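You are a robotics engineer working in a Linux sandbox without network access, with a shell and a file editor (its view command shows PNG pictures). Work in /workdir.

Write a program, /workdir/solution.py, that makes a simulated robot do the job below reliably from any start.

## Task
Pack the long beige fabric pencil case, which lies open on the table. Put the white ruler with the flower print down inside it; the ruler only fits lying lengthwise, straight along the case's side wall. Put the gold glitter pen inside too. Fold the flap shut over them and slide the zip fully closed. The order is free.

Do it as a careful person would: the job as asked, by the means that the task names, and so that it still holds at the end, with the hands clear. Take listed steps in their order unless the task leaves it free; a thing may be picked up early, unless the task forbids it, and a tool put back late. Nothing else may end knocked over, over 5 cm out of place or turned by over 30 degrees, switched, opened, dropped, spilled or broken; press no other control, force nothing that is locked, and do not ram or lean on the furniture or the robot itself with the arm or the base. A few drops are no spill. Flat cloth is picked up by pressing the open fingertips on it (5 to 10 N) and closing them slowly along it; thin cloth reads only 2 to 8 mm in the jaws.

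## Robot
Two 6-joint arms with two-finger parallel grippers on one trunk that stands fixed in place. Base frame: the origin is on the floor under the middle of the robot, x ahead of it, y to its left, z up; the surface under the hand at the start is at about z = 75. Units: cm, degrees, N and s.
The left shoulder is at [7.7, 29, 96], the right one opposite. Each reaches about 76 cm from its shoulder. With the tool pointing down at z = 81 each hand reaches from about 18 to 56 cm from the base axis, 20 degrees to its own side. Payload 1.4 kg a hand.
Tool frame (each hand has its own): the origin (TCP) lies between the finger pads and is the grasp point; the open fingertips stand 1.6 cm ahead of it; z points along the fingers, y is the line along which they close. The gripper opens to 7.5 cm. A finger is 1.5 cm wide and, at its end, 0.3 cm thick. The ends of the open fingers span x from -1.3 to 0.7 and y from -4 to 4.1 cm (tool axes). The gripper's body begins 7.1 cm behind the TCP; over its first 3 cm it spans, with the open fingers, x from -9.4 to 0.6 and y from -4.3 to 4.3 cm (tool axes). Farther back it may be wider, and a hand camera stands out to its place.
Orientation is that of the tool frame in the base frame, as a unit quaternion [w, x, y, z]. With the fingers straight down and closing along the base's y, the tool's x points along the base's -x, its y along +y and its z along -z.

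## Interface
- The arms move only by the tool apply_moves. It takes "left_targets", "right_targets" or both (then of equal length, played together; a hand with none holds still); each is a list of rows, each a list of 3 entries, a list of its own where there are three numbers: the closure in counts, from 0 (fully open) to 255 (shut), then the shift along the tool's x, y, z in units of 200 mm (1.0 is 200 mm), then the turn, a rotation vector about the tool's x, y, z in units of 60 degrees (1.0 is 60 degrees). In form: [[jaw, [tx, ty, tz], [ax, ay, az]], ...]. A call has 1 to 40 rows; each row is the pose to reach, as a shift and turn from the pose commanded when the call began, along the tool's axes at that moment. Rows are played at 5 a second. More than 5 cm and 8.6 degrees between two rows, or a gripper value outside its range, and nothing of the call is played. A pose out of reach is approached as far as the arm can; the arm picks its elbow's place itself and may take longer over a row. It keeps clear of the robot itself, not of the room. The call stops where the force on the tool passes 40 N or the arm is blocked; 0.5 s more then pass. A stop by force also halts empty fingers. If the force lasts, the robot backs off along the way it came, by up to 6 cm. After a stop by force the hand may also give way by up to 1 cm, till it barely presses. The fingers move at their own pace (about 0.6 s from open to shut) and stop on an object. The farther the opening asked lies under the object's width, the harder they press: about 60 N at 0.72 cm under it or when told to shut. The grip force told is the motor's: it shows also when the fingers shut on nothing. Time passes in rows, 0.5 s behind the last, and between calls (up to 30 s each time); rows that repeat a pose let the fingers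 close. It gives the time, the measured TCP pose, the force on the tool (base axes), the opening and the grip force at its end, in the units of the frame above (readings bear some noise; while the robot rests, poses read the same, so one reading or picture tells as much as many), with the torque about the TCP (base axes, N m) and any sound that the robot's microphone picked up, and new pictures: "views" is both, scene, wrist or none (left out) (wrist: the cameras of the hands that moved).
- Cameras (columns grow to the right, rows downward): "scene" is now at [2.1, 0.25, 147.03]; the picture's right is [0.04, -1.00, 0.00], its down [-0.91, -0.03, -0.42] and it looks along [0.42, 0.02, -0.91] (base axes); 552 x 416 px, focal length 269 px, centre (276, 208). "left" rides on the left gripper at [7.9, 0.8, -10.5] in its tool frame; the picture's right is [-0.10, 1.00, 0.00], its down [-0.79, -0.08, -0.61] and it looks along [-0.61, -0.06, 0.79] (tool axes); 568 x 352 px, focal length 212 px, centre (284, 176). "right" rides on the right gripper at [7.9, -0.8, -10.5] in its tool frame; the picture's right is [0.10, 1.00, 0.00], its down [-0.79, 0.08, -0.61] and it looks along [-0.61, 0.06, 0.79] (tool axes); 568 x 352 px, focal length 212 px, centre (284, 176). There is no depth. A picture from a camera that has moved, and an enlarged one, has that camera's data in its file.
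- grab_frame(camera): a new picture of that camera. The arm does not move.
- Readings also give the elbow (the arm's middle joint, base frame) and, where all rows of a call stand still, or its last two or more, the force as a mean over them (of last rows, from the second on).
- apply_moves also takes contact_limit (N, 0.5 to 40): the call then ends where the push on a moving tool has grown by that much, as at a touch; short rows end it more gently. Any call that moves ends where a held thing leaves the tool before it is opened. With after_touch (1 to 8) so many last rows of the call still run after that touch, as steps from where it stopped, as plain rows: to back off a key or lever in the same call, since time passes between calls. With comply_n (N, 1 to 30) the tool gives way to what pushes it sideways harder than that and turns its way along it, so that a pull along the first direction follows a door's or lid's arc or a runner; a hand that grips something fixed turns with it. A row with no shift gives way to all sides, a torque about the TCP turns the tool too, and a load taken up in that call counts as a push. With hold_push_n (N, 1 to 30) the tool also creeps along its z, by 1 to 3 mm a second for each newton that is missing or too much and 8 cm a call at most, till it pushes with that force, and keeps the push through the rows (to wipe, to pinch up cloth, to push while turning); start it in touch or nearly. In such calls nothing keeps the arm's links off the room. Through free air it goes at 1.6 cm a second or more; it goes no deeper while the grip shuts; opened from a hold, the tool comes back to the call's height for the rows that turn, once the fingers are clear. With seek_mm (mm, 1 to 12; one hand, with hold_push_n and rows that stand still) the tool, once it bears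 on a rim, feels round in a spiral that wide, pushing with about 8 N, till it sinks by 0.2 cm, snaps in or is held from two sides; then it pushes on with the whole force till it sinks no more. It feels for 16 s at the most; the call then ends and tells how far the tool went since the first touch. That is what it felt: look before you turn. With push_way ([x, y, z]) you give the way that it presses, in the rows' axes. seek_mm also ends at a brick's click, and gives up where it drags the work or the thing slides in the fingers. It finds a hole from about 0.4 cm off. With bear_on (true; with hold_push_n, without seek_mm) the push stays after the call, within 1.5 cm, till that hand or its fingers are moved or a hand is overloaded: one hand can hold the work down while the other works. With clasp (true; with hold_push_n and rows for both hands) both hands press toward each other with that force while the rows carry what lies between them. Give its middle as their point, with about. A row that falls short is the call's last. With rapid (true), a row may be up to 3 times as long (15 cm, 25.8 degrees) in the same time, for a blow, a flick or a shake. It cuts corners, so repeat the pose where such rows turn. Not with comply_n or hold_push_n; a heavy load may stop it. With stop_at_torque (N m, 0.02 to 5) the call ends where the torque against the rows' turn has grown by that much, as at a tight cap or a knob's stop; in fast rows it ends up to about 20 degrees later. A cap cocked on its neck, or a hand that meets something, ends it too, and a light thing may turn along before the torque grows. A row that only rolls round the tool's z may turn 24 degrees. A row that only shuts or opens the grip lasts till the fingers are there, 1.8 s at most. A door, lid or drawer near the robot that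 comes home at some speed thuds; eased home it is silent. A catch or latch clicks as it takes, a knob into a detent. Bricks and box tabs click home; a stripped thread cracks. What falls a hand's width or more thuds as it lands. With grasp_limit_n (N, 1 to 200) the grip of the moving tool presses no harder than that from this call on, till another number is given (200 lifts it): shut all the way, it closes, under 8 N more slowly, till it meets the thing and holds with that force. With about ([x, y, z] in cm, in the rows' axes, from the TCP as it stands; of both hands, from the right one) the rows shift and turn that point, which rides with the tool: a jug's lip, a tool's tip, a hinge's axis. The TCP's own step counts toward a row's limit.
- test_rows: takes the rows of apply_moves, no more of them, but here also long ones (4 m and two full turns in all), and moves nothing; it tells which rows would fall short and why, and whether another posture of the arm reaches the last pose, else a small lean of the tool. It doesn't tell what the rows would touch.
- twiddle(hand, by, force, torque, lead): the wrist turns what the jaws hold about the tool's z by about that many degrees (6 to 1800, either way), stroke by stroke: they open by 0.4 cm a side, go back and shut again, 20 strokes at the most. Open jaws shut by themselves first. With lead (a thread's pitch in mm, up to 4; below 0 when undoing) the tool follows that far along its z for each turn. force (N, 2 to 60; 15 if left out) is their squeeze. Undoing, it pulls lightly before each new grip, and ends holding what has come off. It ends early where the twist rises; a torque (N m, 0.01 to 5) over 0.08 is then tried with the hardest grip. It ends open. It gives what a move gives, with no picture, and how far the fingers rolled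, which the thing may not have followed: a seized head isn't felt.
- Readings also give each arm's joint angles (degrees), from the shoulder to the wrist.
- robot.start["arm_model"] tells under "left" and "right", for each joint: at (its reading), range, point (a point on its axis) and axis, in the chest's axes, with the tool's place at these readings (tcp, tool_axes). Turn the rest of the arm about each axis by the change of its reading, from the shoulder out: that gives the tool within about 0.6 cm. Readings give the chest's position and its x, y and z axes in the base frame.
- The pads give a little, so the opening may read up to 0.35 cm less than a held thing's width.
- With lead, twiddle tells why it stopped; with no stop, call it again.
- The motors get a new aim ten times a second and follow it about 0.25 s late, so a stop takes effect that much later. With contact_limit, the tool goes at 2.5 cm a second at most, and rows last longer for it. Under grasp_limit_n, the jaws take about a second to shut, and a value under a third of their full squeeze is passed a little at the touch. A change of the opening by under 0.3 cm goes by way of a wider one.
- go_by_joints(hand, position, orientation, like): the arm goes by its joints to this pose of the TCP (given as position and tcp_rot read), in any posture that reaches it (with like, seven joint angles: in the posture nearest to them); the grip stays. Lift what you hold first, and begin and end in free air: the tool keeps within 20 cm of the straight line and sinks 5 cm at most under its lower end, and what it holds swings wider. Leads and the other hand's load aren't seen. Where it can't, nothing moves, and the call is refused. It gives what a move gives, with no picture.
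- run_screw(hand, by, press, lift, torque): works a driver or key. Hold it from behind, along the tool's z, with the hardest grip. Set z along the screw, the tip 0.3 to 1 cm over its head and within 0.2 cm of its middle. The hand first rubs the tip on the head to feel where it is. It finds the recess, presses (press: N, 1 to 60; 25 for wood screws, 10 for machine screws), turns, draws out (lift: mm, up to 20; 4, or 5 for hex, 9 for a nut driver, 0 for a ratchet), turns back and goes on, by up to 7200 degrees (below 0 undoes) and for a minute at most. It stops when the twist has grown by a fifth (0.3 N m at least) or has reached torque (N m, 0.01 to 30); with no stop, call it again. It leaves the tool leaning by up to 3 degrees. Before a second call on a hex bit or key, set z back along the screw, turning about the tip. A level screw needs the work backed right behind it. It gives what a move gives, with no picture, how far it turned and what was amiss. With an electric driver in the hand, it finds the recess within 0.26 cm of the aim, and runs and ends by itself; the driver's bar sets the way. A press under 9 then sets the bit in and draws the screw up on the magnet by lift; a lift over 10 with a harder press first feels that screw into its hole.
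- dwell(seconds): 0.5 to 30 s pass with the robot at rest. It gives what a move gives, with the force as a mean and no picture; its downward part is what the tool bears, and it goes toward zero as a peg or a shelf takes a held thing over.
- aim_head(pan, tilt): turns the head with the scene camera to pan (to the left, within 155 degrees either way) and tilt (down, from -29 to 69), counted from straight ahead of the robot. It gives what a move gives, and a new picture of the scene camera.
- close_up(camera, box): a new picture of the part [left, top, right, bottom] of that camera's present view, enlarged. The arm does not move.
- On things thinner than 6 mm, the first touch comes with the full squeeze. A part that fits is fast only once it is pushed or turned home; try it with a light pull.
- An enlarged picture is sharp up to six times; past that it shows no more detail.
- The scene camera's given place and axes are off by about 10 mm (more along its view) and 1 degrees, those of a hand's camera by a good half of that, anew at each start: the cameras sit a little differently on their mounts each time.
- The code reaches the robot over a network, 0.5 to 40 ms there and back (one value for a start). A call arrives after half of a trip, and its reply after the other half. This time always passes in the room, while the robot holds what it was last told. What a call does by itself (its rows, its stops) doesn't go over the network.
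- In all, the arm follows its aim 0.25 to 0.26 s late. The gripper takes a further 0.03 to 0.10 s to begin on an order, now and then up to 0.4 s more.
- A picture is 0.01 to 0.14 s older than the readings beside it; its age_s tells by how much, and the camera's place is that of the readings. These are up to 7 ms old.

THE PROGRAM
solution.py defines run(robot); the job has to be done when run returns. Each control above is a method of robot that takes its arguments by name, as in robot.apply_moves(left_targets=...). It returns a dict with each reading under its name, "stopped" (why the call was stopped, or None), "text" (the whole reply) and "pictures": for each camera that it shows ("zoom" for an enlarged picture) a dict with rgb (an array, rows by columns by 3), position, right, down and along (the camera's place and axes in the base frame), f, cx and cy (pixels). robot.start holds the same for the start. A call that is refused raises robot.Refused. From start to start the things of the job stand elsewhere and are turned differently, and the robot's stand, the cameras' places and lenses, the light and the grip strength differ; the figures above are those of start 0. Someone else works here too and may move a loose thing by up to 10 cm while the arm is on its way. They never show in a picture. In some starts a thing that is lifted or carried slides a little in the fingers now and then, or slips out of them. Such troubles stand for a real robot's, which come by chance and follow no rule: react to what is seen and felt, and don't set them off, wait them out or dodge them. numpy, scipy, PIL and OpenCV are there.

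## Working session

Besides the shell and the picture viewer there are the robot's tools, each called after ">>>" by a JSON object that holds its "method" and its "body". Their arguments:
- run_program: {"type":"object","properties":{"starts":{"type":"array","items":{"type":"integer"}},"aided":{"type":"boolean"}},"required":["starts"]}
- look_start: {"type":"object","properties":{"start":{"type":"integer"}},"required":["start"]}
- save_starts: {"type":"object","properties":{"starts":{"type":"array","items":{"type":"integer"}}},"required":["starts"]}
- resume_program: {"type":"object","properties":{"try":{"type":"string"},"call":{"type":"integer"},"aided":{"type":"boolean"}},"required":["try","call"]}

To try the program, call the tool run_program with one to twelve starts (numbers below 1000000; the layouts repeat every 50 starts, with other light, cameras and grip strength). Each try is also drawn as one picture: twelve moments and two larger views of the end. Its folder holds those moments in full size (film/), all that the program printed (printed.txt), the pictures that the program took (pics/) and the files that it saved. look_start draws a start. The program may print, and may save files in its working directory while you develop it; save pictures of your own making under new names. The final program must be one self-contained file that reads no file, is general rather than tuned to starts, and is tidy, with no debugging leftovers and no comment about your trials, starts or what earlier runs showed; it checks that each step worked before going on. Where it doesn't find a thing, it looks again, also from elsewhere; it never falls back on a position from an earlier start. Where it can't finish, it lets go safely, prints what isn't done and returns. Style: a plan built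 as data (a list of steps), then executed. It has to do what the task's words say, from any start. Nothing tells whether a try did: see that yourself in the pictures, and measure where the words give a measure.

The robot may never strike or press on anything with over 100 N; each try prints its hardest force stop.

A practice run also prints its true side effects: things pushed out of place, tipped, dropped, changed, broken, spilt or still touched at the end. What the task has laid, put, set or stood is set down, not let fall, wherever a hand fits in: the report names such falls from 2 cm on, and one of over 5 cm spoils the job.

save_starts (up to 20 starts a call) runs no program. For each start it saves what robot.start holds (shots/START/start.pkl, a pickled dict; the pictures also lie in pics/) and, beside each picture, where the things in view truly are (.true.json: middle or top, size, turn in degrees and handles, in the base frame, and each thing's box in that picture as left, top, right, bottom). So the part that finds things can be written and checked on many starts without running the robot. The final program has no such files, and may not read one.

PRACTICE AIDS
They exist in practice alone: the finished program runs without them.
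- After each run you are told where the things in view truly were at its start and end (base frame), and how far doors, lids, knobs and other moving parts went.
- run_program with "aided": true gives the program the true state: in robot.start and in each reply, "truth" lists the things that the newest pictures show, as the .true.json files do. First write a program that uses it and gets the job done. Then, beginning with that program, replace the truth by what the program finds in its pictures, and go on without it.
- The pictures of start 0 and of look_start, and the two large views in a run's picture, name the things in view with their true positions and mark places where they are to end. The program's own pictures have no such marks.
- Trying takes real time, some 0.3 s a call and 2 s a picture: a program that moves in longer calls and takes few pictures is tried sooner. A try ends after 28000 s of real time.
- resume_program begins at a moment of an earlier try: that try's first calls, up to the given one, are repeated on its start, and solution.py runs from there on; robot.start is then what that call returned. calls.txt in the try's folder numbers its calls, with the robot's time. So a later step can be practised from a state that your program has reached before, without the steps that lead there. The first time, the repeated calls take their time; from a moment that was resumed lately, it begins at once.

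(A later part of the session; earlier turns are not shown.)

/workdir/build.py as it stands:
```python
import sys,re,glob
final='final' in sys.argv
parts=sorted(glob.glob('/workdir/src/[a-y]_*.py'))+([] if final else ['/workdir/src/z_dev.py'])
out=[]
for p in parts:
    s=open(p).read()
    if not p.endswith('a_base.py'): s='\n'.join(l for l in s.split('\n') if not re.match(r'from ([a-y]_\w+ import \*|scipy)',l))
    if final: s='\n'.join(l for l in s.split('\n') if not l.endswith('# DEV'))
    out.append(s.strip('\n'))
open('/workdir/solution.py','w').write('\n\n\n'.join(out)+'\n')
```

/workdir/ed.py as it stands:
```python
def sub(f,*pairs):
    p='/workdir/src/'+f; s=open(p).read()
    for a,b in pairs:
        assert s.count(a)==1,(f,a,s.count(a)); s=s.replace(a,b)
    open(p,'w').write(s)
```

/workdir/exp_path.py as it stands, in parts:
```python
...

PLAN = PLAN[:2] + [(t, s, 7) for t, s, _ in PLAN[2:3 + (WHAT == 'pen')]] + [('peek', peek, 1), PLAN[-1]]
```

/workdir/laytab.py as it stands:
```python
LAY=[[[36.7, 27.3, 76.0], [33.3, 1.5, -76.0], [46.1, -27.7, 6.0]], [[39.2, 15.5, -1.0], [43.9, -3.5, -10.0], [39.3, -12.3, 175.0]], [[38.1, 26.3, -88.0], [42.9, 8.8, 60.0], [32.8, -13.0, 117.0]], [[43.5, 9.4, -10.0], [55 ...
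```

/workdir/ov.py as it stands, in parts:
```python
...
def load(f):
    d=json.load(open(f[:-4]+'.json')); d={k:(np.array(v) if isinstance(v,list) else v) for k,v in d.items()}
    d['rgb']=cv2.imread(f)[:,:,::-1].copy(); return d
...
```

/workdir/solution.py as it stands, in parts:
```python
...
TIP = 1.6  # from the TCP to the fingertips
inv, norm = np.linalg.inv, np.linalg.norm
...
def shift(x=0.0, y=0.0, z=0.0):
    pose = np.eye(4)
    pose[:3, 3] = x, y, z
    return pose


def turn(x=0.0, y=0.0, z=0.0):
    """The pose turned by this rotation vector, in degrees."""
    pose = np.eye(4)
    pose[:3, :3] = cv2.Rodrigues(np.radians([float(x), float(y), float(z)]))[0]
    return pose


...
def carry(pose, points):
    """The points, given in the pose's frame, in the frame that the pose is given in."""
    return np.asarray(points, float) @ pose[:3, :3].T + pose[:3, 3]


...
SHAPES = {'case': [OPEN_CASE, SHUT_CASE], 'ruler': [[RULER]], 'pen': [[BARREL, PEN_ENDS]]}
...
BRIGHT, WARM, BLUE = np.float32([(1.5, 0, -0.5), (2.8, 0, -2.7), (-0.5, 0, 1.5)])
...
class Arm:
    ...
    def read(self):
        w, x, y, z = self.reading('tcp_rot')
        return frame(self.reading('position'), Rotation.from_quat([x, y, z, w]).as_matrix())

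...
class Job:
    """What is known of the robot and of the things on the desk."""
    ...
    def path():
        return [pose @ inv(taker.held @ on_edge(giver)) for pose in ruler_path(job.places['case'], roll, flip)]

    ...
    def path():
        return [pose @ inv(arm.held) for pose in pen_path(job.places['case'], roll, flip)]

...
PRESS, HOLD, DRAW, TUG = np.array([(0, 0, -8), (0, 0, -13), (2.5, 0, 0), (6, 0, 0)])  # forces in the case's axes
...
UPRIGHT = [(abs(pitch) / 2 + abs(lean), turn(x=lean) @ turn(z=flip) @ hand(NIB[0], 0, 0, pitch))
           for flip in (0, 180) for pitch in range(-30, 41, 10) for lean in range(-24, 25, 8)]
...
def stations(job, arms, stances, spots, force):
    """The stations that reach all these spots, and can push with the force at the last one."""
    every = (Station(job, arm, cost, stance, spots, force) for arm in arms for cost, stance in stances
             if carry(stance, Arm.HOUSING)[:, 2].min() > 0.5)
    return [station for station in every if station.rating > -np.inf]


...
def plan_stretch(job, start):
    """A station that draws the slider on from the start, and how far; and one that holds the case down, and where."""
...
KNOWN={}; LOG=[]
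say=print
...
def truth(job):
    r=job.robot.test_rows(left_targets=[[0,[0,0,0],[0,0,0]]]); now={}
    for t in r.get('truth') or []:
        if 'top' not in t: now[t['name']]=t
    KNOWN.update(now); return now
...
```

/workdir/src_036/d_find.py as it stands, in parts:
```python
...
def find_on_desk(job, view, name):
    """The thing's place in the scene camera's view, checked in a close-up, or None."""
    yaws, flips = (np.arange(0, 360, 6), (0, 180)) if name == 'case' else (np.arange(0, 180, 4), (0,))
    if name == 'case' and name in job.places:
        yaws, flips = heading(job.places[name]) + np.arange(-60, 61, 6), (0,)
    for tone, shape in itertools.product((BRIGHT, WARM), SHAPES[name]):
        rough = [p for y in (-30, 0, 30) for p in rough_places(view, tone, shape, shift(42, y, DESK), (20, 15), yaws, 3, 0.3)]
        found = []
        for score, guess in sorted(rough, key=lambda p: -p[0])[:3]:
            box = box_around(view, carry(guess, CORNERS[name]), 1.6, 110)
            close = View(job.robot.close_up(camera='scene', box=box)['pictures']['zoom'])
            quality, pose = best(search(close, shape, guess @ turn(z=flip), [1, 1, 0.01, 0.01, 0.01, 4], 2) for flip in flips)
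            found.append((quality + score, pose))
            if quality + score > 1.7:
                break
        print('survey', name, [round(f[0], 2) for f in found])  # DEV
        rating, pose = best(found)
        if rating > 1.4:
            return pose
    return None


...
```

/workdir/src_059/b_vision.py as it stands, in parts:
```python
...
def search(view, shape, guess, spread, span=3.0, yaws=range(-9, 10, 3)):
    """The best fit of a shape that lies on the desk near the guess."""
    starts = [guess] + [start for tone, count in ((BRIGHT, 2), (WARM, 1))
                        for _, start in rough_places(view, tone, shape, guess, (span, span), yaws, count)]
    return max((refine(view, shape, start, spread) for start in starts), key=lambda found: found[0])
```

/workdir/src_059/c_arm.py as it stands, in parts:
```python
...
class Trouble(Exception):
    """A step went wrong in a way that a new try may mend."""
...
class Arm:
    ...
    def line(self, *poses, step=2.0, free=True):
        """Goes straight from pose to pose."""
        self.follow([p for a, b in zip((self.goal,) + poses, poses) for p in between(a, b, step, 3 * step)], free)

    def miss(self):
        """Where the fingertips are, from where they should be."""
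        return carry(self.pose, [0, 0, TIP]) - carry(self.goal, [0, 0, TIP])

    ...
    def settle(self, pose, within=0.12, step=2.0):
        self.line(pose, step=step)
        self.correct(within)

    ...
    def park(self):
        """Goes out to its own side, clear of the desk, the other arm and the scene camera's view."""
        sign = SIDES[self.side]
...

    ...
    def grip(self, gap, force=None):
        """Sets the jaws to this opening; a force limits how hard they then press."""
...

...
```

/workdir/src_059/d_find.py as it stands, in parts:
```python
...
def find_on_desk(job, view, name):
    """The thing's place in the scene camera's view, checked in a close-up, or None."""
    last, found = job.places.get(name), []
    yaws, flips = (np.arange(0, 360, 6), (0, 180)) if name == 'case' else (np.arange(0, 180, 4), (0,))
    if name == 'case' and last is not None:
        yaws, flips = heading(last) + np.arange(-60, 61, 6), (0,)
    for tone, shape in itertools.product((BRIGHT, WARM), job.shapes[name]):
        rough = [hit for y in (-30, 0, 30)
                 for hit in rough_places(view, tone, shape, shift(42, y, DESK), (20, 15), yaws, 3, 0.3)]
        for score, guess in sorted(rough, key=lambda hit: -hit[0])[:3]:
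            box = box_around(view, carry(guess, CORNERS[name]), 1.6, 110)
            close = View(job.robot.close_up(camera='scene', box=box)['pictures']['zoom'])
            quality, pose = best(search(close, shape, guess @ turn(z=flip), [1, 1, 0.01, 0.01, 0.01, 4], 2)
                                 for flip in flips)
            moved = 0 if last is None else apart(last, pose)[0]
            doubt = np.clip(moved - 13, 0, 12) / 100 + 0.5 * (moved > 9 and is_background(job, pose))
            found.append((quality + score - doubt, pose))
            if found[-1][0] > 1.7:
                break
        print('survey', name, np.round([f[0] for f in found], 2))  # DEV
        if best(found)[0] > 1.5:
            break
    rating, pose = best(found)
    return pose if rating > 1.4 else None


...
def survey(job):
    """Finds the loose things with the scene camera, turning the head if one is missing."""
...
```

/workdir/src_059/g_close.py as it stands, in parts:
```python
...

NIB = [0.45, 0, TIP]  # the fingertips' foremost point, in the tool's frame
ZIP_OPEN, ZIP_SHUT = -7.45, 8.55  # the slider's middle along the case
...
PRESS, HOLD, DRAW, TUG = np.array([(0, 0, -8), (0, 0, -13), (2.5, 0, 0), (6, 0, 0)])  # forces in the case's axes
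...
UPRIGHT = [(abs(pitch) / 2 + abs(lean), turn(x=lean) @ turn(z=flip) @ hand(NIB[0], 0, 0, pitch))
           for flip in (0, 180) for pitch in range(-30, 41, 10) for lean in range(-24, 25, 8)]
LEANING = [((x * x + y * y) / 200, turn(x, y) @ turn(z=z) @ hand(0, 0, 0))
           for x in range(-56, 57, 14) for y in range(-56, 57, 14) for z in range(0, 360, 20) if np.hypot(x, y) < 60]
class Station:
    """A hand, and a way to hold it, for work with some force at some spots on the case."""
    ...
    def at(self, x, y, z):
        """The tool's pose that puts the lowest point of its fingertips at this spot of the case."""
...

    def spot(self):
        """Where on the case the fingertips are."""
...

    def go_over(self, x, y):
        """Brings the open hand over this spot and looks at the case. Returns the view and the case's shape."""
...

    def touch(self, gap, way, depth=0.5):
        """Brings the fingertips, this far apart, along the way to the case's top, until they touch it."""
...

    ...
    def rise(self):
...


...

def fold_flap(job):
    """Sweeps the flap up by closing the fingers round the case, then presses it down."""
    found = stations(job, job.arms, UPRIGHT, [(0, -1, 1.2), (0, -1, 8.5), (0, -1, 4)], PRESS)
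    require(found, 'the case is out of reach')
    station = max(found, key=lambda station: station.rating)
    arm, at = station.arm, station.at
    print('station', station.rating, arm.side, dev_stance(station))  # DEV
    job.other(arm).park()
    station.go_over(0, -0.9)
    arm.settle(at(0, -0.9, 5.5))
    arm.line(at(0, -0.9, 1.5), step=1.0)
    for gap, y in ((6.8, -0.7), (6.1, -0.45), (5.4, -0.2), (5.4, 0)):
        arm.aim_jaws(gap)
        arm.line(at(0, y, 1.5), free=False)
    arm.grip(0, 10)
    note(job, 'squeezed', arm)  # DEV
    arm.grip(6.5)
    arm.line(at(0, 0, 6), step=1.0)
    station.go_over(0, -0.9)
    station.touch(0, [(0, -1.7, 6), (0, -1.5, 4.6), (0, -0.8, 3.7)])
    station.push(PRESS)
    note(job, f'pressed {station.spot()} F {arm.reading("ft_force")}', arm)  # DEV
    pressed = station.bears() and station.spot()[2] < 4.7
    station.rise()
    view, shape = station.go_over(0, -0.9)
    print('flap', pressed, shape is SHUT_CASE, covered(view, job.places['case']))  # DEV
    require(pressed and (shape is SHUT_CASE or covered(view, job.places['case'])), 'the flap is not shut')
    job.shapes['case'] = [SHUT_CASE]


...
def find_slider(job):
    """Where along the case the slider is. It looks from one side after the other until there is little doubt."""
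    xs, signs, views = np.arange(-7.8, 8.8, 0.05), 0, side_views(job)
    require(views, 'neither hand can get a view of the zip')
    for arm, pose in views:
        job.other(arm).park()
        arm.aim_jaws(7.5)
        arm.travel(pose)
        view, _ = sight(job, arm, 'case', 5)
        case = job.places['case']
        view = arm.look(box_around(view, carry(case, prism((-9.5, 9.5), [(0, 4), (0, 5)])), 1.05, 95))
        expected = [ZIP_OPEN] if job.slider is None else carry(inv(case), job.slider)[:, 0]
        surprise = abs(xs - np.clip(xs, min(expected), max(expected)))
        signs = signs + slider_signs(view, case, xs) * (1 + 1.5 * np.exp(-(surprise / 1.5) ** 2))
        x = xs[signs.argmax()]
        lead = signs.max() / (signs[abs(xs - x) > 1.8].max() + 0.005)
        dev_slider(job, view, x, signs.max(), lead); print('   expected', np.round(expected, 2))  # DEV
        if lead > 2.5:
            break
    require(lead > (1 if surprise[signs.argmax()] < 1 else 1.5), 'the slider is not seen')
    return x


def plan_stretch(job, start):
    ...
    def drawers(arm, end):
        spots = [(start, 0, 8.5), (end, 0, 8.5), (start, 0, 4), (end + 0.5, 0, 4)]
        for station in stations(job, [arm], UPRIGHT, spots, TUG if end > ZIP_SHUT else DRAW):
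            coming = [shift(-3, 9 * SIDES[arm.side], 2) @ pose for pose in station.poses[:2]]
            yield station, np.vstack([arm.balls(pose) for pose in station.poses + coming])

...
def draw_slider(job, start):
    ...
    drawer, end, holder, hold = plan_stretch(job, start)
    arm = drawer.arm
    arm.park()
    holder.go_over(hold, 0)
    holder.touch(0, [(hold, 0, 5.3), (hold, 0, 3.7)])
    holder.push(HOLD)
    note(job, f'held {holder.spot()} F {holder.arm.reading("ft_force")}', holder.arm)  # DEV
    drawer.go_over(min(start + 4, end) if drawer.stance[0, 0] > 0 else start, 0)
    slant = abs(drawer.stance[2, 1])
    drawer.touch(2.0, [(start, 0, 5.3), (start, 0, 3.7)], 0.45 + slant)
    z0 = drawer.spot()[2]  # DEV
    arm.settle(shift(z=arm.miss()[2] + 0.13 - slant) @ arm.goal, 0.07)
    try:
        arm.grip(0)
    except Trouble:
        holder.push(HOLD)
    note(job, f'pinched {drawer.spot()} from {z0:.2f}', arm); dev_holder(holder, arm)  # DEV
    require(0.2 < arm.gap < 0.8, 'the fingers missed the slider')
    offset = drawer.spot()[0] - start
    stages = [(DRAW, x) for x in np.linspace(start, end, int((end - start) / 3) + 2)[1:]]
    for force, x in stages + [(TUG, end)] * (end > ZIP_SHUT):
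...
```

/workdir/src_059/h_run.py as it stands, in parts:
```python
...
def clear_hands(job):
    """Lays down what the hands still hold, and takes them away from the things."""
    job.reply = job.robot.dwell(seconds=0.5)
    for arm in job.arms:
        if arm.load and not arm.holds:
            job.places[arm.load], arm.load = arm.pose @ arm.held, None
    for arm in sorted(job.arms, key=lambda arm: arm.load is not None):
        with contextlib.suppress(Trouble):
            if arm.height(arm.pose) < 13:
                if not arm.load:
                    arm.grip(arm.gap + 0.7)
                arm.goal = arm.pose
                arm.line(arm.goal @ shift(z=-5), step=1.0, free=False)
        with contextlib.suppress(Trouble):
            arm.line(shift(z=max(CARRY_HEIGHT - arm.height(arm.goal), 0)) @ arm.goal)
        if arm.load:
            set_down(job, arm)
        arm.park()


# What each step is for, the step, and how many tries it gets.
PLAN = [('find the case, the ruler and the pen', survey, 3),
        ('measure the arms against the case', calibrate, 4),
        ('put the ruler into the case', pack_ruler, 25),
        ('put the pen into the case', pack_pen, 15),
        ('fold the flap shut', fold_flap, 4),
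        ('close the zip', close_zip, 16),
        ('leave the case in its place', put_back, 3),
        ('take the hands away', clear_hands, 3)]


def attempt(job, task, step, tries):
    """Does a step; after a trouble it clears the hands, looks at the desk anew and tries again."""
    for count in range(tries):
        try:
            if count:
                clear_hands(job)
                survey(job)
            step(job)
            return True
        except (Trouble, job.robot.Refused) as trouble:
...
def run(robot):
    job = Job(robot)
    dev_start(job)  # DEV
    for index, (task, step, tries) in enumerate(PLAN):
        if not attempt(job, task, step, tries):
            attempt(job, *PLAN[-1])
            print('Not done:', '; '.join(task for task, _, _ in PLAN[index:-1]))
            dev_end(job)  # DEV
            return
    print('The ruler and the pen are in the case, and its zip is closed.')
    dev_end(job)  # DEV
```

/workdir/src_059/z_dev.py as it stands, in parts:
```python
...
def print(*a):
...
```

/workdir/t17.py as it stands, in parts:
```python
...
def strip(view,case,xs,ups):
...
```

```bash
cd /workdir && cat > t82.py <<'E'
import glob,sys,numpy as np
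for f in sorted(glob.glob(sys.argv[1]+'/log.txt')):
    A=np.array([list(map(float,l.split()[1:])) for l in open(f) if l.startswith('PINCH ')])
    print(f, sum(l.startswith('PINCHT') for l in open(f)), [l.strip()[-70:] for l in open(f) if l.startswith('stretch')])
    if not len(A): continue
    for s in np.unique(A[:,0]):
        B=A[(A[:,0]==s)]; B=B[B[:,3].argsort()]
        print(f' lean {s:2.0f}','|'.join(f"{b[3]:.1f} {b[7]:.1f}{b[9]-b[7]:+.1f} {'MISS' if b[10]<.2 else 'WIDE' if b[10]>.8 else 'slip' if b[11]<.2 else 'ok  '}" for b in B))
E
python t82.py 'runs/063*'; ls t*.py | xargs grep -l plan_stretch
```

```text
runs/063_start1404/log.txt 0 [' room 2.6 right 15 [lean -10 -0 cam 180] holder 7 [lean 34 45 cam 155]']
 lean  0 -1.0 3.9+0.0 ok  |-1.0 3.9+0.0 ok  |-0.6 3.9+0.1 ok  |-0.6 3.9+0.1 ok  |-0.3 3.9+0.1 ok  |-0.3 3.9+0.1 ok  |0.0 4.0-0.0 ok  |0.0 4.0+0.0 ok  
 lean 16 -1.0 4.1-0.1 ok  |-1.0 4.1-0.1 ok  |-0.6 4.0-0.1 ok  |-0.6 4.1-0.2 ok  |-0.3 4.1-0.1 ok  |-0.3 4.1-0.2 ok  |0.0 4.1-0.1 ok  |0.0 4.1-0.0 ok  
 lean 24 -1.0 4.1-0.4 MISS|-1.0 4.1+0.1 MISS|-0.6 4.2-0.3 ok  |-0.6 4.1-0.3 ok  |-0.3 4.2+0.2 MISS|-0.3 4.1+0.2 MISS|0.0 4.2+0.2 MISS|0.0 4.2-0.2 ok  
runs/063_start1416/log.txt 0 ['room 2.6 left 10 [lean -10 -0 cam 180] holder 5 [lean 34 -45 cam -155]']
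 lean  0 -1.0 3.8+0.0 ok  |-1.0 3.8+0.0 ok  |-0.6 3.8+0.1 ok  |-0.6 3.8+0.1 ok  |-0.3 3.9+0.1 ok  |-0.3 3.9+0.1 ok  |0.0 4.0-0.0 ok  |0.0 3.9+0.0 ok  
 lean 16 -1.0 4.0-0.2 ok  |-1.0 4.0-0.1 ok  |-0.6 4.0-0.2 ok  |-0.6 4.0-0.2 ok  |-0.3 4.0-0.1 ok  |-0.3 4.0-0.1 ok  |0.0 4.1-0.1 ok  |0.0 4.1-0.1 ok  
 lean 24 -1.0 4.0+0.2 MISS|-1.0 4.0-0.3 ok  |-0.6 4.1-0.2 ok  |-0.6 4.1-0.2 ok  |-0.3 4.2-0.2 ok  |-0.3 4.1-0.3 ok  |0.0 4.2+0.1 MISS|0.0 4.2-0.2 ok  
runs/063_start1421/log.txt 0 ['room 2.6 left 15 [lean -10 -0 cam 180] holder 7 [lean 34 -45 cam -155]']
 lean  0 -1.0 3.8+0.1 ok  |-1.0 3.7+0.1 ok  |-0.6 3.8+0.1 ok  |-0.6 3.7+0.1 ok  |-0.3 3.9+0.1 ok  |-0.3 3.9+0.1 ok  |0.0 4.0+0.0 ok  |0.0 3.9+0.1 ok  
 lean 16 -1.0 4.0-0.1 ok  |-1.0 4.0-0.1 ok  |-0.6 4.1-0.1 ok  |-0.6 4.1-0.1 ok  |-0.3 4.1-0.1 ok  |-0.3 4.1-0.1 ok  |0.0 4.2-0.1 ok  |0.0 4.2-0.1 ok  
 lean 24 -1.0 3.8-0.2 MISS|-1.0 4.0+0.2 MISS|-0.6 4.2+0.0 MISS|-0.6 4.1+0.1 MISS|-0.3 4.2+0.2 MISS|-0.3 4.2+0.1 MISS|0.0 4.0-0.1 MISS|0.0 4.3+0.1 MISS
runs/063_start541/log.txt 0 ['6 room 3.2 left 0 [lean -20 0 cam -0] holder 15 [lean 29 -15 cam -137]']
 lean  0 -1.0 3.7+0.1 ok  |-1.0 3.9+0.0 ok  |-0.6 3.9+0.0 ok  |-0.6 3.9+0.0 ok  |-0.3 4.0-0.1 ok  |-0.3 4.1-0.1 ok  |0.0 3.9+0.0 ok  |0.0 4.1-0.1 ok  
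 lean 16 -1.0 3.8-0.1 ok  |-1.0 3.9-0.1 ok  |-0.6 4.0-0.1 ok  |-0.6 3.9-0.0 ok  |-0.3 3.9-0.0 ok  |-0.3 3.9-0.1 ok  |0.0 4.0-0.1 ok  |0.0 4.0+0.1 ok  
 lean 24 -1.0 4.0-0.1 ok  |-1.0 4.0-0.2 ok  |-0.6 4.1-0.1 ok  |-0.6 4.0-0.1 ok  |-0.3 4.0+0.2 MISS|-0.3 4.1-0.1 ok  |0.0 4.1+0.1 MISS|0.0 4.1+0.2 MISS
t13.py
```

```bash
cd /workdir && cat t13.py; cat lay.py | head -20; grep -l 'blocked' runs/0[4-6]*/printed.txt | tr '\n' ' '; python - <<'E'
import glob,re,numpy as np
# largest lags of the holder in recent runs
R=[]
for f in sorted(glob.glob('/workdir/runs/0[56]*/sends.txt')):
    if int(f.split('/')[3][:3]) not in (58,60,61): continue
    m=(0,0)
    for l in open(f):
        g=re.search(r'lag \[(.*?)\] off \[(.*?)\]',l)
        if g:
            lag=np.abs(np.array(g.group(1).split(),float)).max(); off=float(g.group(2).split()[1]); m=(max(m[0],lag),max(m[1],off))
    R.append(m)
print(sorted(R))
E
```

```text
import sys; sys.path.insert(0,'/workdir'); import numpy as np, time
exec(open('/workdir/solution.py').read())
from laytab import LAY
start=pickle.load(open('shots/0/start.pkl','rb'))
class R: pass
r=R(); r.start=start
out=[]
def print(*a): out.append(' '.join(str(x) for x in a))
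for k,L in enumerate(LAY):
    job=Job(r); job.places={n:shift(x,y,75)@turn(z=w) for n,(x,y,w) in zip(('ruler','case','pen'),L)}; out.clear(); t=time.time()
    x=-7.45
    try:
        while x<8: x=plan_stretch(job,x)[1]-0.2
    except Trouble: out.append('!!')
    if len(out)==2 and min(float(o.split('room')[1].split()[0]) for o in out if 'room' in o)>2 and '!!' not in out and '24' not in ''.join(out): continue
    s=' | '.join(' '.join(o.split()[2:]) or o for o in out).replace('left','L').replace('right','R').replace('lean ','').replace('holder','H').replace(' cam','').replace('-0 ','0 ')
    say(k,L[1],f'{time.time()-t:.0f}s',s.replace('hold ','').replace('room ',''))
import json,numpy as np
def layout(s):
    T={}
    for c in ['scene','left','right']:
        for t in json.load(open(f'/workdir/shots/{s%50}/pics/000_{c}.true.json'))['things']:
            if 'top' not in t: T[t['name']]=t
    return {k:(np.array(T[n]['centre']),T[n]['yaw']+d) for k,n,d in [('case','pencil case',0),('ruler','floral ruler',90),('pen','glitter pen',0)]}
runs/040_start370/printed.txt runs/040_start386/printed.txt runs/042_start520/printed.txt runs/042_start570/printed.txt runs/043_start670/printed.txt runs/061_start1420/printed.txt runs/062_start1420/printed.txt runs/062_start1436/printed.txt [(np.float64(5.8), 11.6), (np.float64(6.0), 13.9), (np.float64(6.4), 15.3), (np.float64(6.7), 16.2), (np.float64(6.8), 16.0), (np.float64(7.4), 16.1), (np.float64(8.0), 16.0), (np.float64(8.1), 16.0), (np.float64(8.2), 14.6), (np.float64(8.2), 16.6), (np.float64(8.3), 10.3), (np.float64(8.4), 11.5), (np.float64(8.4), 13.9), (np.float64(8.4), 16.2), (np.float64(8.5), 10.8), (np.float64(8.5), 11.9), (np.float64(8.5), 13.9), (np.float64(8.6), 11.0), (np.float64(8.6), 11.9), (np.float64(8.6), 15.8), (np.float64(8.7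), 9.6), (np.float64(8.7), 11.0), (np.float64(8.8), 14.3), (np.float64(8.9), 14.3), (np.float64(8.9), 14.5), (np.float64(8.9), 14.6), (np.float64(8.9), 15.9), (np.float64(9.0), 9.7), (np.float64(9.0), 9.9), (np.float64(9.0), 13.7), (np.float64(9.4), 13.6), (np.float64(9.5), 14.5), (np.float64(10.7), 16.4), (np.float64(11.2), 18.0), (np.float64(11.5), 13.8), (np.float64(43.2), 42.6)]
```

```bash
cd /workdir && cat > t83.py <<'E'
import sys; sys.path.insert(0,'/workdir'); import numpy as np, time, multiprocessing as mp
src=open('/workdir/solution.py').read()
for a in sys.argv[2:]:
    x,y=a.split('=>'); assert x in src; src=src.replace(x,y)
exec(src)
from laytab import LAY
start=pickle.load(open('shots/0/start.pkl','rb'))
class R: pass
r=R(); r.start=start
out=[]
def print(*a): out.append(' '.join(str(x) for x in a))
def one(k):
    L=LAY[k]; job=Job(r); job.places={n:shift(x,y,75)@turn(z=w) for n,(x,y,w) in zip(('ruler','case','pen'),L)}; out.clear()
    x=-7.3; low=20
    try:
        while x<8:
            d,e,h,_=plan_stretch(job,x); x=e-0.2; low=min(low,d.rating,h.rating)
    except Trouble: out.append('a a !!'); low=-99
    f=stations(job, job.arms, UPRIGHT, [(0, -1, 1.2), (0, -1, 8.5), (0, -1, 4)], PRESS)
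    s=' | '.join(' '.join(o.split()[2:]) or o for o in out).replace('left','L').replace('right','R').replace('lean ','').replace('holder','H').replace(' cam','').replace('-0 ','0 ')
    return low,f"{k} {L[1]} F{max([q.rating for q in f],default=-99):.0f} "+s.replace('hold ','').replace('room ','')
with mp.Pool() as p: res=p.map(one,range(50))
say(sorted(round(x[0]) for x in res))
for low,s in sorted(res)[:int(sys.argv[1])]: say(s)
E
python build.py; export OMP_NUM_THREADS=1; nproc; time python t83.py 5; python t83.py 8 'range(-24, 25, 8)=>range(-16, 17, 8)' '8.8, 15.0=>8.8, 13.5'
```

```text
1
[-20, -17, -15, -15, -14, -13, -12, -10, -9, -9, -8, -8, -6, -5, -4, -4, -3, -2, -1, -1, -1, 0, 0, 1, 2, 2, 2, 2, 3, 4, 4, 4, 4, 4, 5, 5, 5, 5, 5, 5, 5, 7, 7, 7, 7, 8, 9, 10, 10, 10]
36 [51.7, 3.9, 177.0] F10 0.5 7.6 2.0 R -20 [32 24 -13] H 7 [34 -45 38] | 9.0 -4.5 2.6 R -11 [31 16 -9] H 10 [17 -43 5]
24 [48.0, -5.2, -159.0] F13 0.5 7.6 2.8 L -17 [11 -24 4] H 15 [15 29 -21] | 9.0 -7.6 2.9 R 15 [10 0 -0] H 3 [-21 -57 -17]
42 [34.8, -6.0, 161.0] F20 0.5 7.6 2.0 R 12 [0 8 -0] H -1 [0 -42 15] | 3.5 -7.6 2.3 L 11 [0 -8 -0] H 4 [-34 45 25] | 9.0 -7.6 2.5 L -15 [-10 -16 -3] H 11 [-30 30 25]
3 [55.0, -5.0, -90.0] F3 0.5 7.6 3.1 L -15 [-40 -8 173] H 18 [14 -14 -121] | 9.0 -7.6 3.2 R 1 [20 0 180] H 15 [-29 -15 -78]
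31 [48.1, 1.1, -13.0] F10 0.5 7.6 3.0 L 10 [-20 0 180] H 4 [0 -56 180] | 9.0 -7.6 2.5 R -14 [-22 -24 172] H 15 [-15 29 -159]
[-15, -15, -14, -13, -12, -11, -11, -10, -9, -9, -8, -8, -6, -6, -5, -2, -1, -1, -1, -1, -1, 0, 0, 1, 2, 2, 2, 2, 3, 4, 4, 4, 4, 4, 5, 5, 5, 5, 5, 5, 5, 6, 7, 7, 7, 8, 9, 10, 10, 10]
42 [34.8, -6.0, 161.0] F20 0.5 7.6 2.0 R 12 [0 8 -0] H -1 [0 -42 15] | 3.5 -7.6 2.3 L 11 [0 -8 -0] H 4 [-34 45 25] | 9.0 -7.6 2.5 L -15 [-10 -16 -3] H 11 [-30 30 25]
3 [55.0, -5.0, -90.0] F3 0.5 7.6 3.1 L -15 [-40 -8 173] H 18 [14 -14 -121] | 9.0 -7.6 3.2 R 1 [20 0 180] H 15 [-29 -15 -78]
24 [48.0, -5.2, -159.0] F13 0.5 7.6 2.4 L -14 [21 -16 6] H 9 [17 43 -20] | 9.0 -7.6 2.9 R 15 [10 0 -0] H 3 [-21 -57 -17]
30 [54.4, 12.3, -147.0] F10 0.5 7.6 3.0 L -6 [21 -16 6] H 7 [34 45 -25] | 9.0 -7.6 4.1 R -13 [40 0 -0] H 11 [0 -42 -32]
41 [55.0, 5.0, -90.0] F3 0.5 7.6 3.0 L 0 [-20 0 -0] H 15 [29 -15 -120] | 9.0 -7.6 3.3 R -12 [40 -8 7] H 18 [-14 -14 -98]
31 [48.1, 1.1, -13.0] F10 0.5 7.6 3.0 L 10 [-20 0 180] H 4 [0 -56 180] | 9.0 -7.6 2.3 R -11 [-31 -16 171] H 7 [-34 45 -142]
36 [51.7, 3.9, 177.0] F10 0.5 7.6 1.2 L -11 [31 -16 9] H 4 [0 56 -0] | 9.0 -4.5 2.6 R -11 [31 16 -9] H 10 [17 -43 5]
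18 [51.9, -10.2, -86.0] F14 0.5 7.6 3.1 L -10 [-40 -8 173] H 18 [14 -14 -121] | 9.0 -7.6 2.5 R 13 [10 0 180] H 12 [-29 -15 -43]
real	2m30.012s
user	4m25.696s
sys	0m0.138s
```

```bash
cd /workdir && cat ed.py && python - <<'E'
from ed import sub
sub('src/c_arm.py',('8.8, 15.0','8.8, 13.5'))
sub('src/d_find.py',("itertools.product((BRIGHT, WARM), job.shapes[name])","itertools.product((BRIGHT, WARM), SHAPES[name])"))
sub('src/g_close.py',
("NIB = [0.45, 0, TIP]  # the fingertips' foremost point, in the tool's frame",
 "NIB, PAD = [0.45, 0, TIP], [-0.05, 0, 1.05]  # the fingertips' foremost point and their middle, in the tool's frame"),
("for lean in range(-24, 25, 8)]\n","for lean in range(-16, 17, 8)]\nPINCHING = [(cost, shift(x=-carry(stance, PAD)[0]) @ stance) for cost, stance in UPRIGHT]\n"),
('''def fold_flap(job):
    """Sweeps the flap up by closing the fingers round the case, then presses it down."""
    found = stations(job, job.arms, UPRIGHT, [(0, -1, 1.2), (0, -1, 8.5), (0, -1, 4)], PRESS)
''','''def expected_slider(job):
    """Places along the case between which the slider should be."""
    return [ZIP_OPEN] if job.slider is None else carry(inv(job.places['case']), job.slider)[:, 0]


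def fold_flap(job):
    """Sweeps the flap up by closing the fingers round the case, then presses it down, clear of the slider."""
    job.shapes['case'], slider = SHAPES['case'], np.mean(expected_slider(job))
    x = np.copysign(max(4.5 - abs(slider), 0), -slider)
    found = stations(job, job.arms, UPRIGHT, [(0, -1, 1.2), (0, -1, 8.5), (x, -1, 4)], PRESS)
'''),
("station.touch(0, [(0, -1.7, 6), (0, -1.5, 4.6), (0, -0.8, 3.7)])","station.touch(0, [(x, -1.7, 6), (x, -1.5, 4.6), (x, -0.8, 3.7)])"),
("expected = [ZIP_OPEN] if job.slider is None else carry(inv(case), job.slider)[:, 0]","expected = expected_slider(job)"),
("stations(job, [arm], UPRIGHT, spots,","stations(job, [arm], PINCHING, spots,"),
('''    slant = abs(drawer.stance[2, 1])
    drawer.touch(2.0, [(start, 0, 5.3), (start, 0, 3.7)], 0.45 + slant)
    z0 = drawer.spot()[2]  # DEV
    arm.settle(shift(z=arm.miss()[2] + 0.13 - slant) @ arm.goal, 0.07)
''','''    drawer.touch(2.0, [(start, 0, 5.3), (start, 0, 3.7)], 0.8)
    z0 = drawer.spot()[2]  # DEV
'''))
sub('src/h_run.py',
('''                if not arm.load:
                    arm.grip(arm.gap + 0.7)
                arm.goal = arm.pose
                arm.line(arm.goal @ shift(z=-5), step=1.0, free=False)
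''','''                if not arm.load and arm.gap > 0.05:
                    arm.grip(arm.gap + 0.7)
                arm.goal = arm.pose
                arm.line(arm.goal, shift(z=0.5) @ arm.goal, arm.goal @ shift(z=-5), step=1.0, free=False)
'''),
('''# What each step is for, the step, and how many tries it gets.
PLAN = [('find the case, the ruler and the pen', survey, 3),
        ('measure the arms against the case', calibrate, 4),
        ('put the ruler into the case', pack_ruler, 25),
        ('put the pen into the case', pack_pen, 15),
        ('fold the flap shut', fold_flap, 4),
        ('close the zip', close_zip, 16),
        ('leave the case in its place', put_back, 3),
        ('take the hands away', clear_hands, 3)]


def attempt(job, task, step, tries):
    """Does a step; after a trouble it clears the hands, looks at the desk anew and tries again."""
    for count in range(tries):
        try:
            if count:
                clear_hands(job)
                survey(job)
            step(job)
''','''# What each step is for, the step, how many tries it gets, and what is done before a new try.
PLAN = [('find the case, the ruler and the pen', survey, 4, [clear_hands]),
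        ('measure the arms against the case', calibrate, 4, [clear_hands, survey]),
        ('put the ruler into the case', pack_ruler, 25, [clear_hands, survey]),
        ('put the pen into the case', pack_pen, 15, [clear_hands, survey]),
        ('fold the flap shut', fold_flap, 4, [clear_hands, survey]),
        ('close the zip', close_zip, 16, [clear_hands, survey, fold_flap]),
        ('leave the case in its place', put_back, 3, [clear_hands, survey]),
        ('take the hands away', clear_hands, 4, [])]


def attempt(job, task, step, tries, remedies):
    """Does a step; after a trouble it applies the remedies and tries again."""
    for count in range(tries):
        try:
            for action in remedies + [step] if count else [step]:
                action(job)
'''),
("task for task, _, _ in PLAN[index:-1]","entry[0] for entry in PLAN[index:-1]"))
E
sed -i 's/\[(t, s, 7) for t, s, _ in PLAN/[(t, s, 7, m) for t, s, _, m in PLAN/; s/peek, 1)/peek, 1, [])/' exp_path.py
cat > exp_zip.py <<'E'


real_push = Station.push
STATE = {'n': 0}
def push(self, force, along=0):
    real_push(self, force, along)
    if along:
        STATE['n'] += 1
        if STATE['n'] in (1, 3, 5):
            if STATE['n'] != 3:
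                with contextlib.suppress(Trouble):
                    real_push(self, 0 * DRAW); self.arm.grip(2.2); self.rise(); self.arm.grip(0)
            raise Trouble('on purpose')
Station.push = push
real_clear = clear_hands
def lift_flap(job):
    truth(job); print('AFTERCLEAR flap', KNOWN['pencil case flap']['now'])
    if STATE['n'] in (1, 3) and STATE.get('done') != STATE['n']:
        STATE['done'] = STATE['n']
        x = 5
        s = max(stations(job, job.arms, UPRIGHT, [(x, -1, 8.5), (x, -1, 4)], PRESS), key=lambda s: s.rating)
        s.go_over(0, 0); s.touch(0, [(x, -0.3, 6), (x, -0.3, 3.7)], 1.5)
        with contextlib.suppress(Trouble):
            s.arm.grip(0.8); s.arm.line(s.at(x, -2.2 if STATE['n'] == 1 else -1.2, 2.8), step=0.3, free=False)
        s.rise(); s.arm.park(); survey(job); truth(job); print('LIFTED flap', KNOWN['pencil case flap']['now'])
PLAN = PLAN[:2] + [PLAN[4], PLAN[5][:3] + ([clear_hands, survey, lift_flap, fold_flap],)] + PLAN[6:]
E
python build.py; cat exp_zip.py >> solution.py; python -c "import solution"
```

```text
def sub(f,*pairs):
    p='/workdir/src/'+f; s=open(p).read()
    for a,b in pairs:
        assert s.count(a)==1,(f,a,s.count(a)); s=s.replace(a,b)
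    open(p,'w').write(s)
Traceback (most recent call last):
  File "<stdin>", line 2, in <module>
  File "/workdir/ed.py", line 2, in sub
    p='/workdir/src/'+f; s=open(p).read()
                           ~~~~^^^
FileNotFoundError: [Errno 2] No such file or directory: '/workdir/src/src/c_arm.py'
```

```bash
cd /workdir && python - <<'E'
from ed import sub
sub('c_arm.py',('8.8, 15.0','8.8, 13.5'))
sub('d_find.py',("itertools.product((BRIGHT, WARM), job.shapes[name])","itertools.product((BRIGHT, WARM), SHAPES[name])"))
sub('g_close.py',
("NIB = [0.45, 0, TIP]  # the fingertips' foremost point, in the tool's frame",
 "NIB, PAD = [0.45, 0, TIP], [-0.05, 0, 1.05]  # the fingertips' foremost point and their middle, in the tool's frame"),
("for lean in range(-24, 25, 8)]\n","for lean in range(-16, 17, 8)]\nPINCHING = [(cost, shift(x=-carry(stance, PAD)[0]) @ stance) for cost, stance in UPRIGHT]\n"),
('''def fold_flap(job):
    """Sweeps the flap up by closing the fingers round the case, then presses it down."""
    found = stations(job, job.arms, UPRIGHT, [(0, -1, 1.2), (0, -1, 8.5), (0, -1, 4)], PRESS)
''','''def expected_slider(job):
    """Places along the case between which the slider should be."""
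    return [ZIP_OPEN] if job.slider is None else carry(inv(job.places['case']), job.slider)[:, 0]


def fold_flap(job):
    """Sweeps the flap up by closing the fingers round the case, then presses it down, clear of the slider."""
    job.shapes['case'], slider = SHAPES['case'], np.mean(expected_slider(job))
    x = np.copysign(max(4.5 - abs(slider), 0), -slider)
    found = stations(job, job.arms, UPRIGHT, [(0, -1, 1.2), (0, -1, 8.5), (x, -1, 4)], PRESS)
'''),
("station.touch(0, [(0, -1.7, 6), (0, -1.5, 4.6), (0, -0.8, 3.7)])","station.touch(0, [(x, -1.7, 6), (x, -1.5, 4.6), (x, -0.8, 3.7)])"),
("expected = [ZIP_OPEN] if job.slider is None else carry(inv(case), job.slider)[:, 0]","expected = expected_slider(job)"),
("stations(job, [arm], UPRIGHT, spots,","stations(job, [arm], PINCHING, spots,"),
('''    slant = abs(drawer.stance[2, 1])
    drawer.touch(2.0, [(start, 0, 5.3), (start, 0, 3.7)], 0.45 + slant)
    z0 = drawer.spot()[2]  # DEV
    arm.settle(shift(z=arm.miss()[2] + 0.13 - slant) @ arm.goal, 0.07)
''','''    drawer.touch(2.0, [(start, 0, 5.3), (start, 0, 3.7)], 0.8)
    z0 = drawer.spot()[2]  # DEV
'''))
sub('h_run.py',
('''                if not arm.load:
                    arm.grip(arm.gap + 0.7)
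                arm.goal = arm.pose
                arm.line(arm.goal @ shift(z=-5), step=1.0, free=False)
''','''                if not arm.load and arm.gap > 0.05:
                    arm.grip(arm.gap + 0.7)
                arm.goal = arm.pose
                arm.line(arm.goal, shift(z=0.3) @ arm.goal, arm.goal @ shift(z=-5), step=1.0, free=False)
'''),
('''# What each step is for, the step, and how many tries it gets.
PLAN = [('find the case, the ruler and the pen', survey, 3),
        ('measure the arms against the case', calibrate, 4),
        ('put the ruler into the case', pack_ruler, 25),
        ('put the pen into the case', pack_pen, 15),
        ('fold the flap shut', fold_flap, 4),
        ('close the zip', close_zip, 16),
        ('leave the case in its place', put_back, 3),
        ('take the hands away', clear_hands, 3)]


def attempt(job, task, step, tries):
    """Does a step; after a trouble it clears the hands, looks at the desk anew and tries again."""
    for count in range(tries):
        try:
            if count:
                clear_hands(job)
                survey(job)
            step(job)
''','''# What each step is for, the step, how many tries it gets, and what is done before a new try.
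PLAN = [('find the case, the ruler and the pen', survey, 4, [clear_hands]),
        ('measure the arms against the case', calibrate, 4, [clear_hands, survey]),
        ('put the ruler into the case', pack_ruler, 25, [clear_hands, survey]),
        ('put the pen into the case', pack_pen, 15, [clear_hands, survey]),
        ('fold the flap shut', fold_flap, 4, [clear_hands, survey]),
        ('close the zip', close_zip, 16, [clear_hands, survey, fold_flap]),
        ('leave the case in its place', put_back, 3, [clear_hands, survey]),
        ('take the hands away', clear_hands, 4, [])]


def attempt(job, task, step, tries, remedies):
    """Does a step; after a trouble it applies the remedies and tries again."""
    for count in range(tries):
        try:
            for action in (remedies if count else []) + [step]:
                action(job)
'''),
("task for task, _, _ in PLAN[index:-1]","task for task, *_ in PLAN[index:-1]"),
("for index, (task, step, tries) in enumerate(PLAN):\n        if not attempt(job, task, step, tries):","for index, entry in enumerate(PLAN):\n        if not attempt(job, *entry):"))
E
python build.py; cat exp_zip.py >> solution.py; python -c "import solution"
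```

```text
(no output)
```

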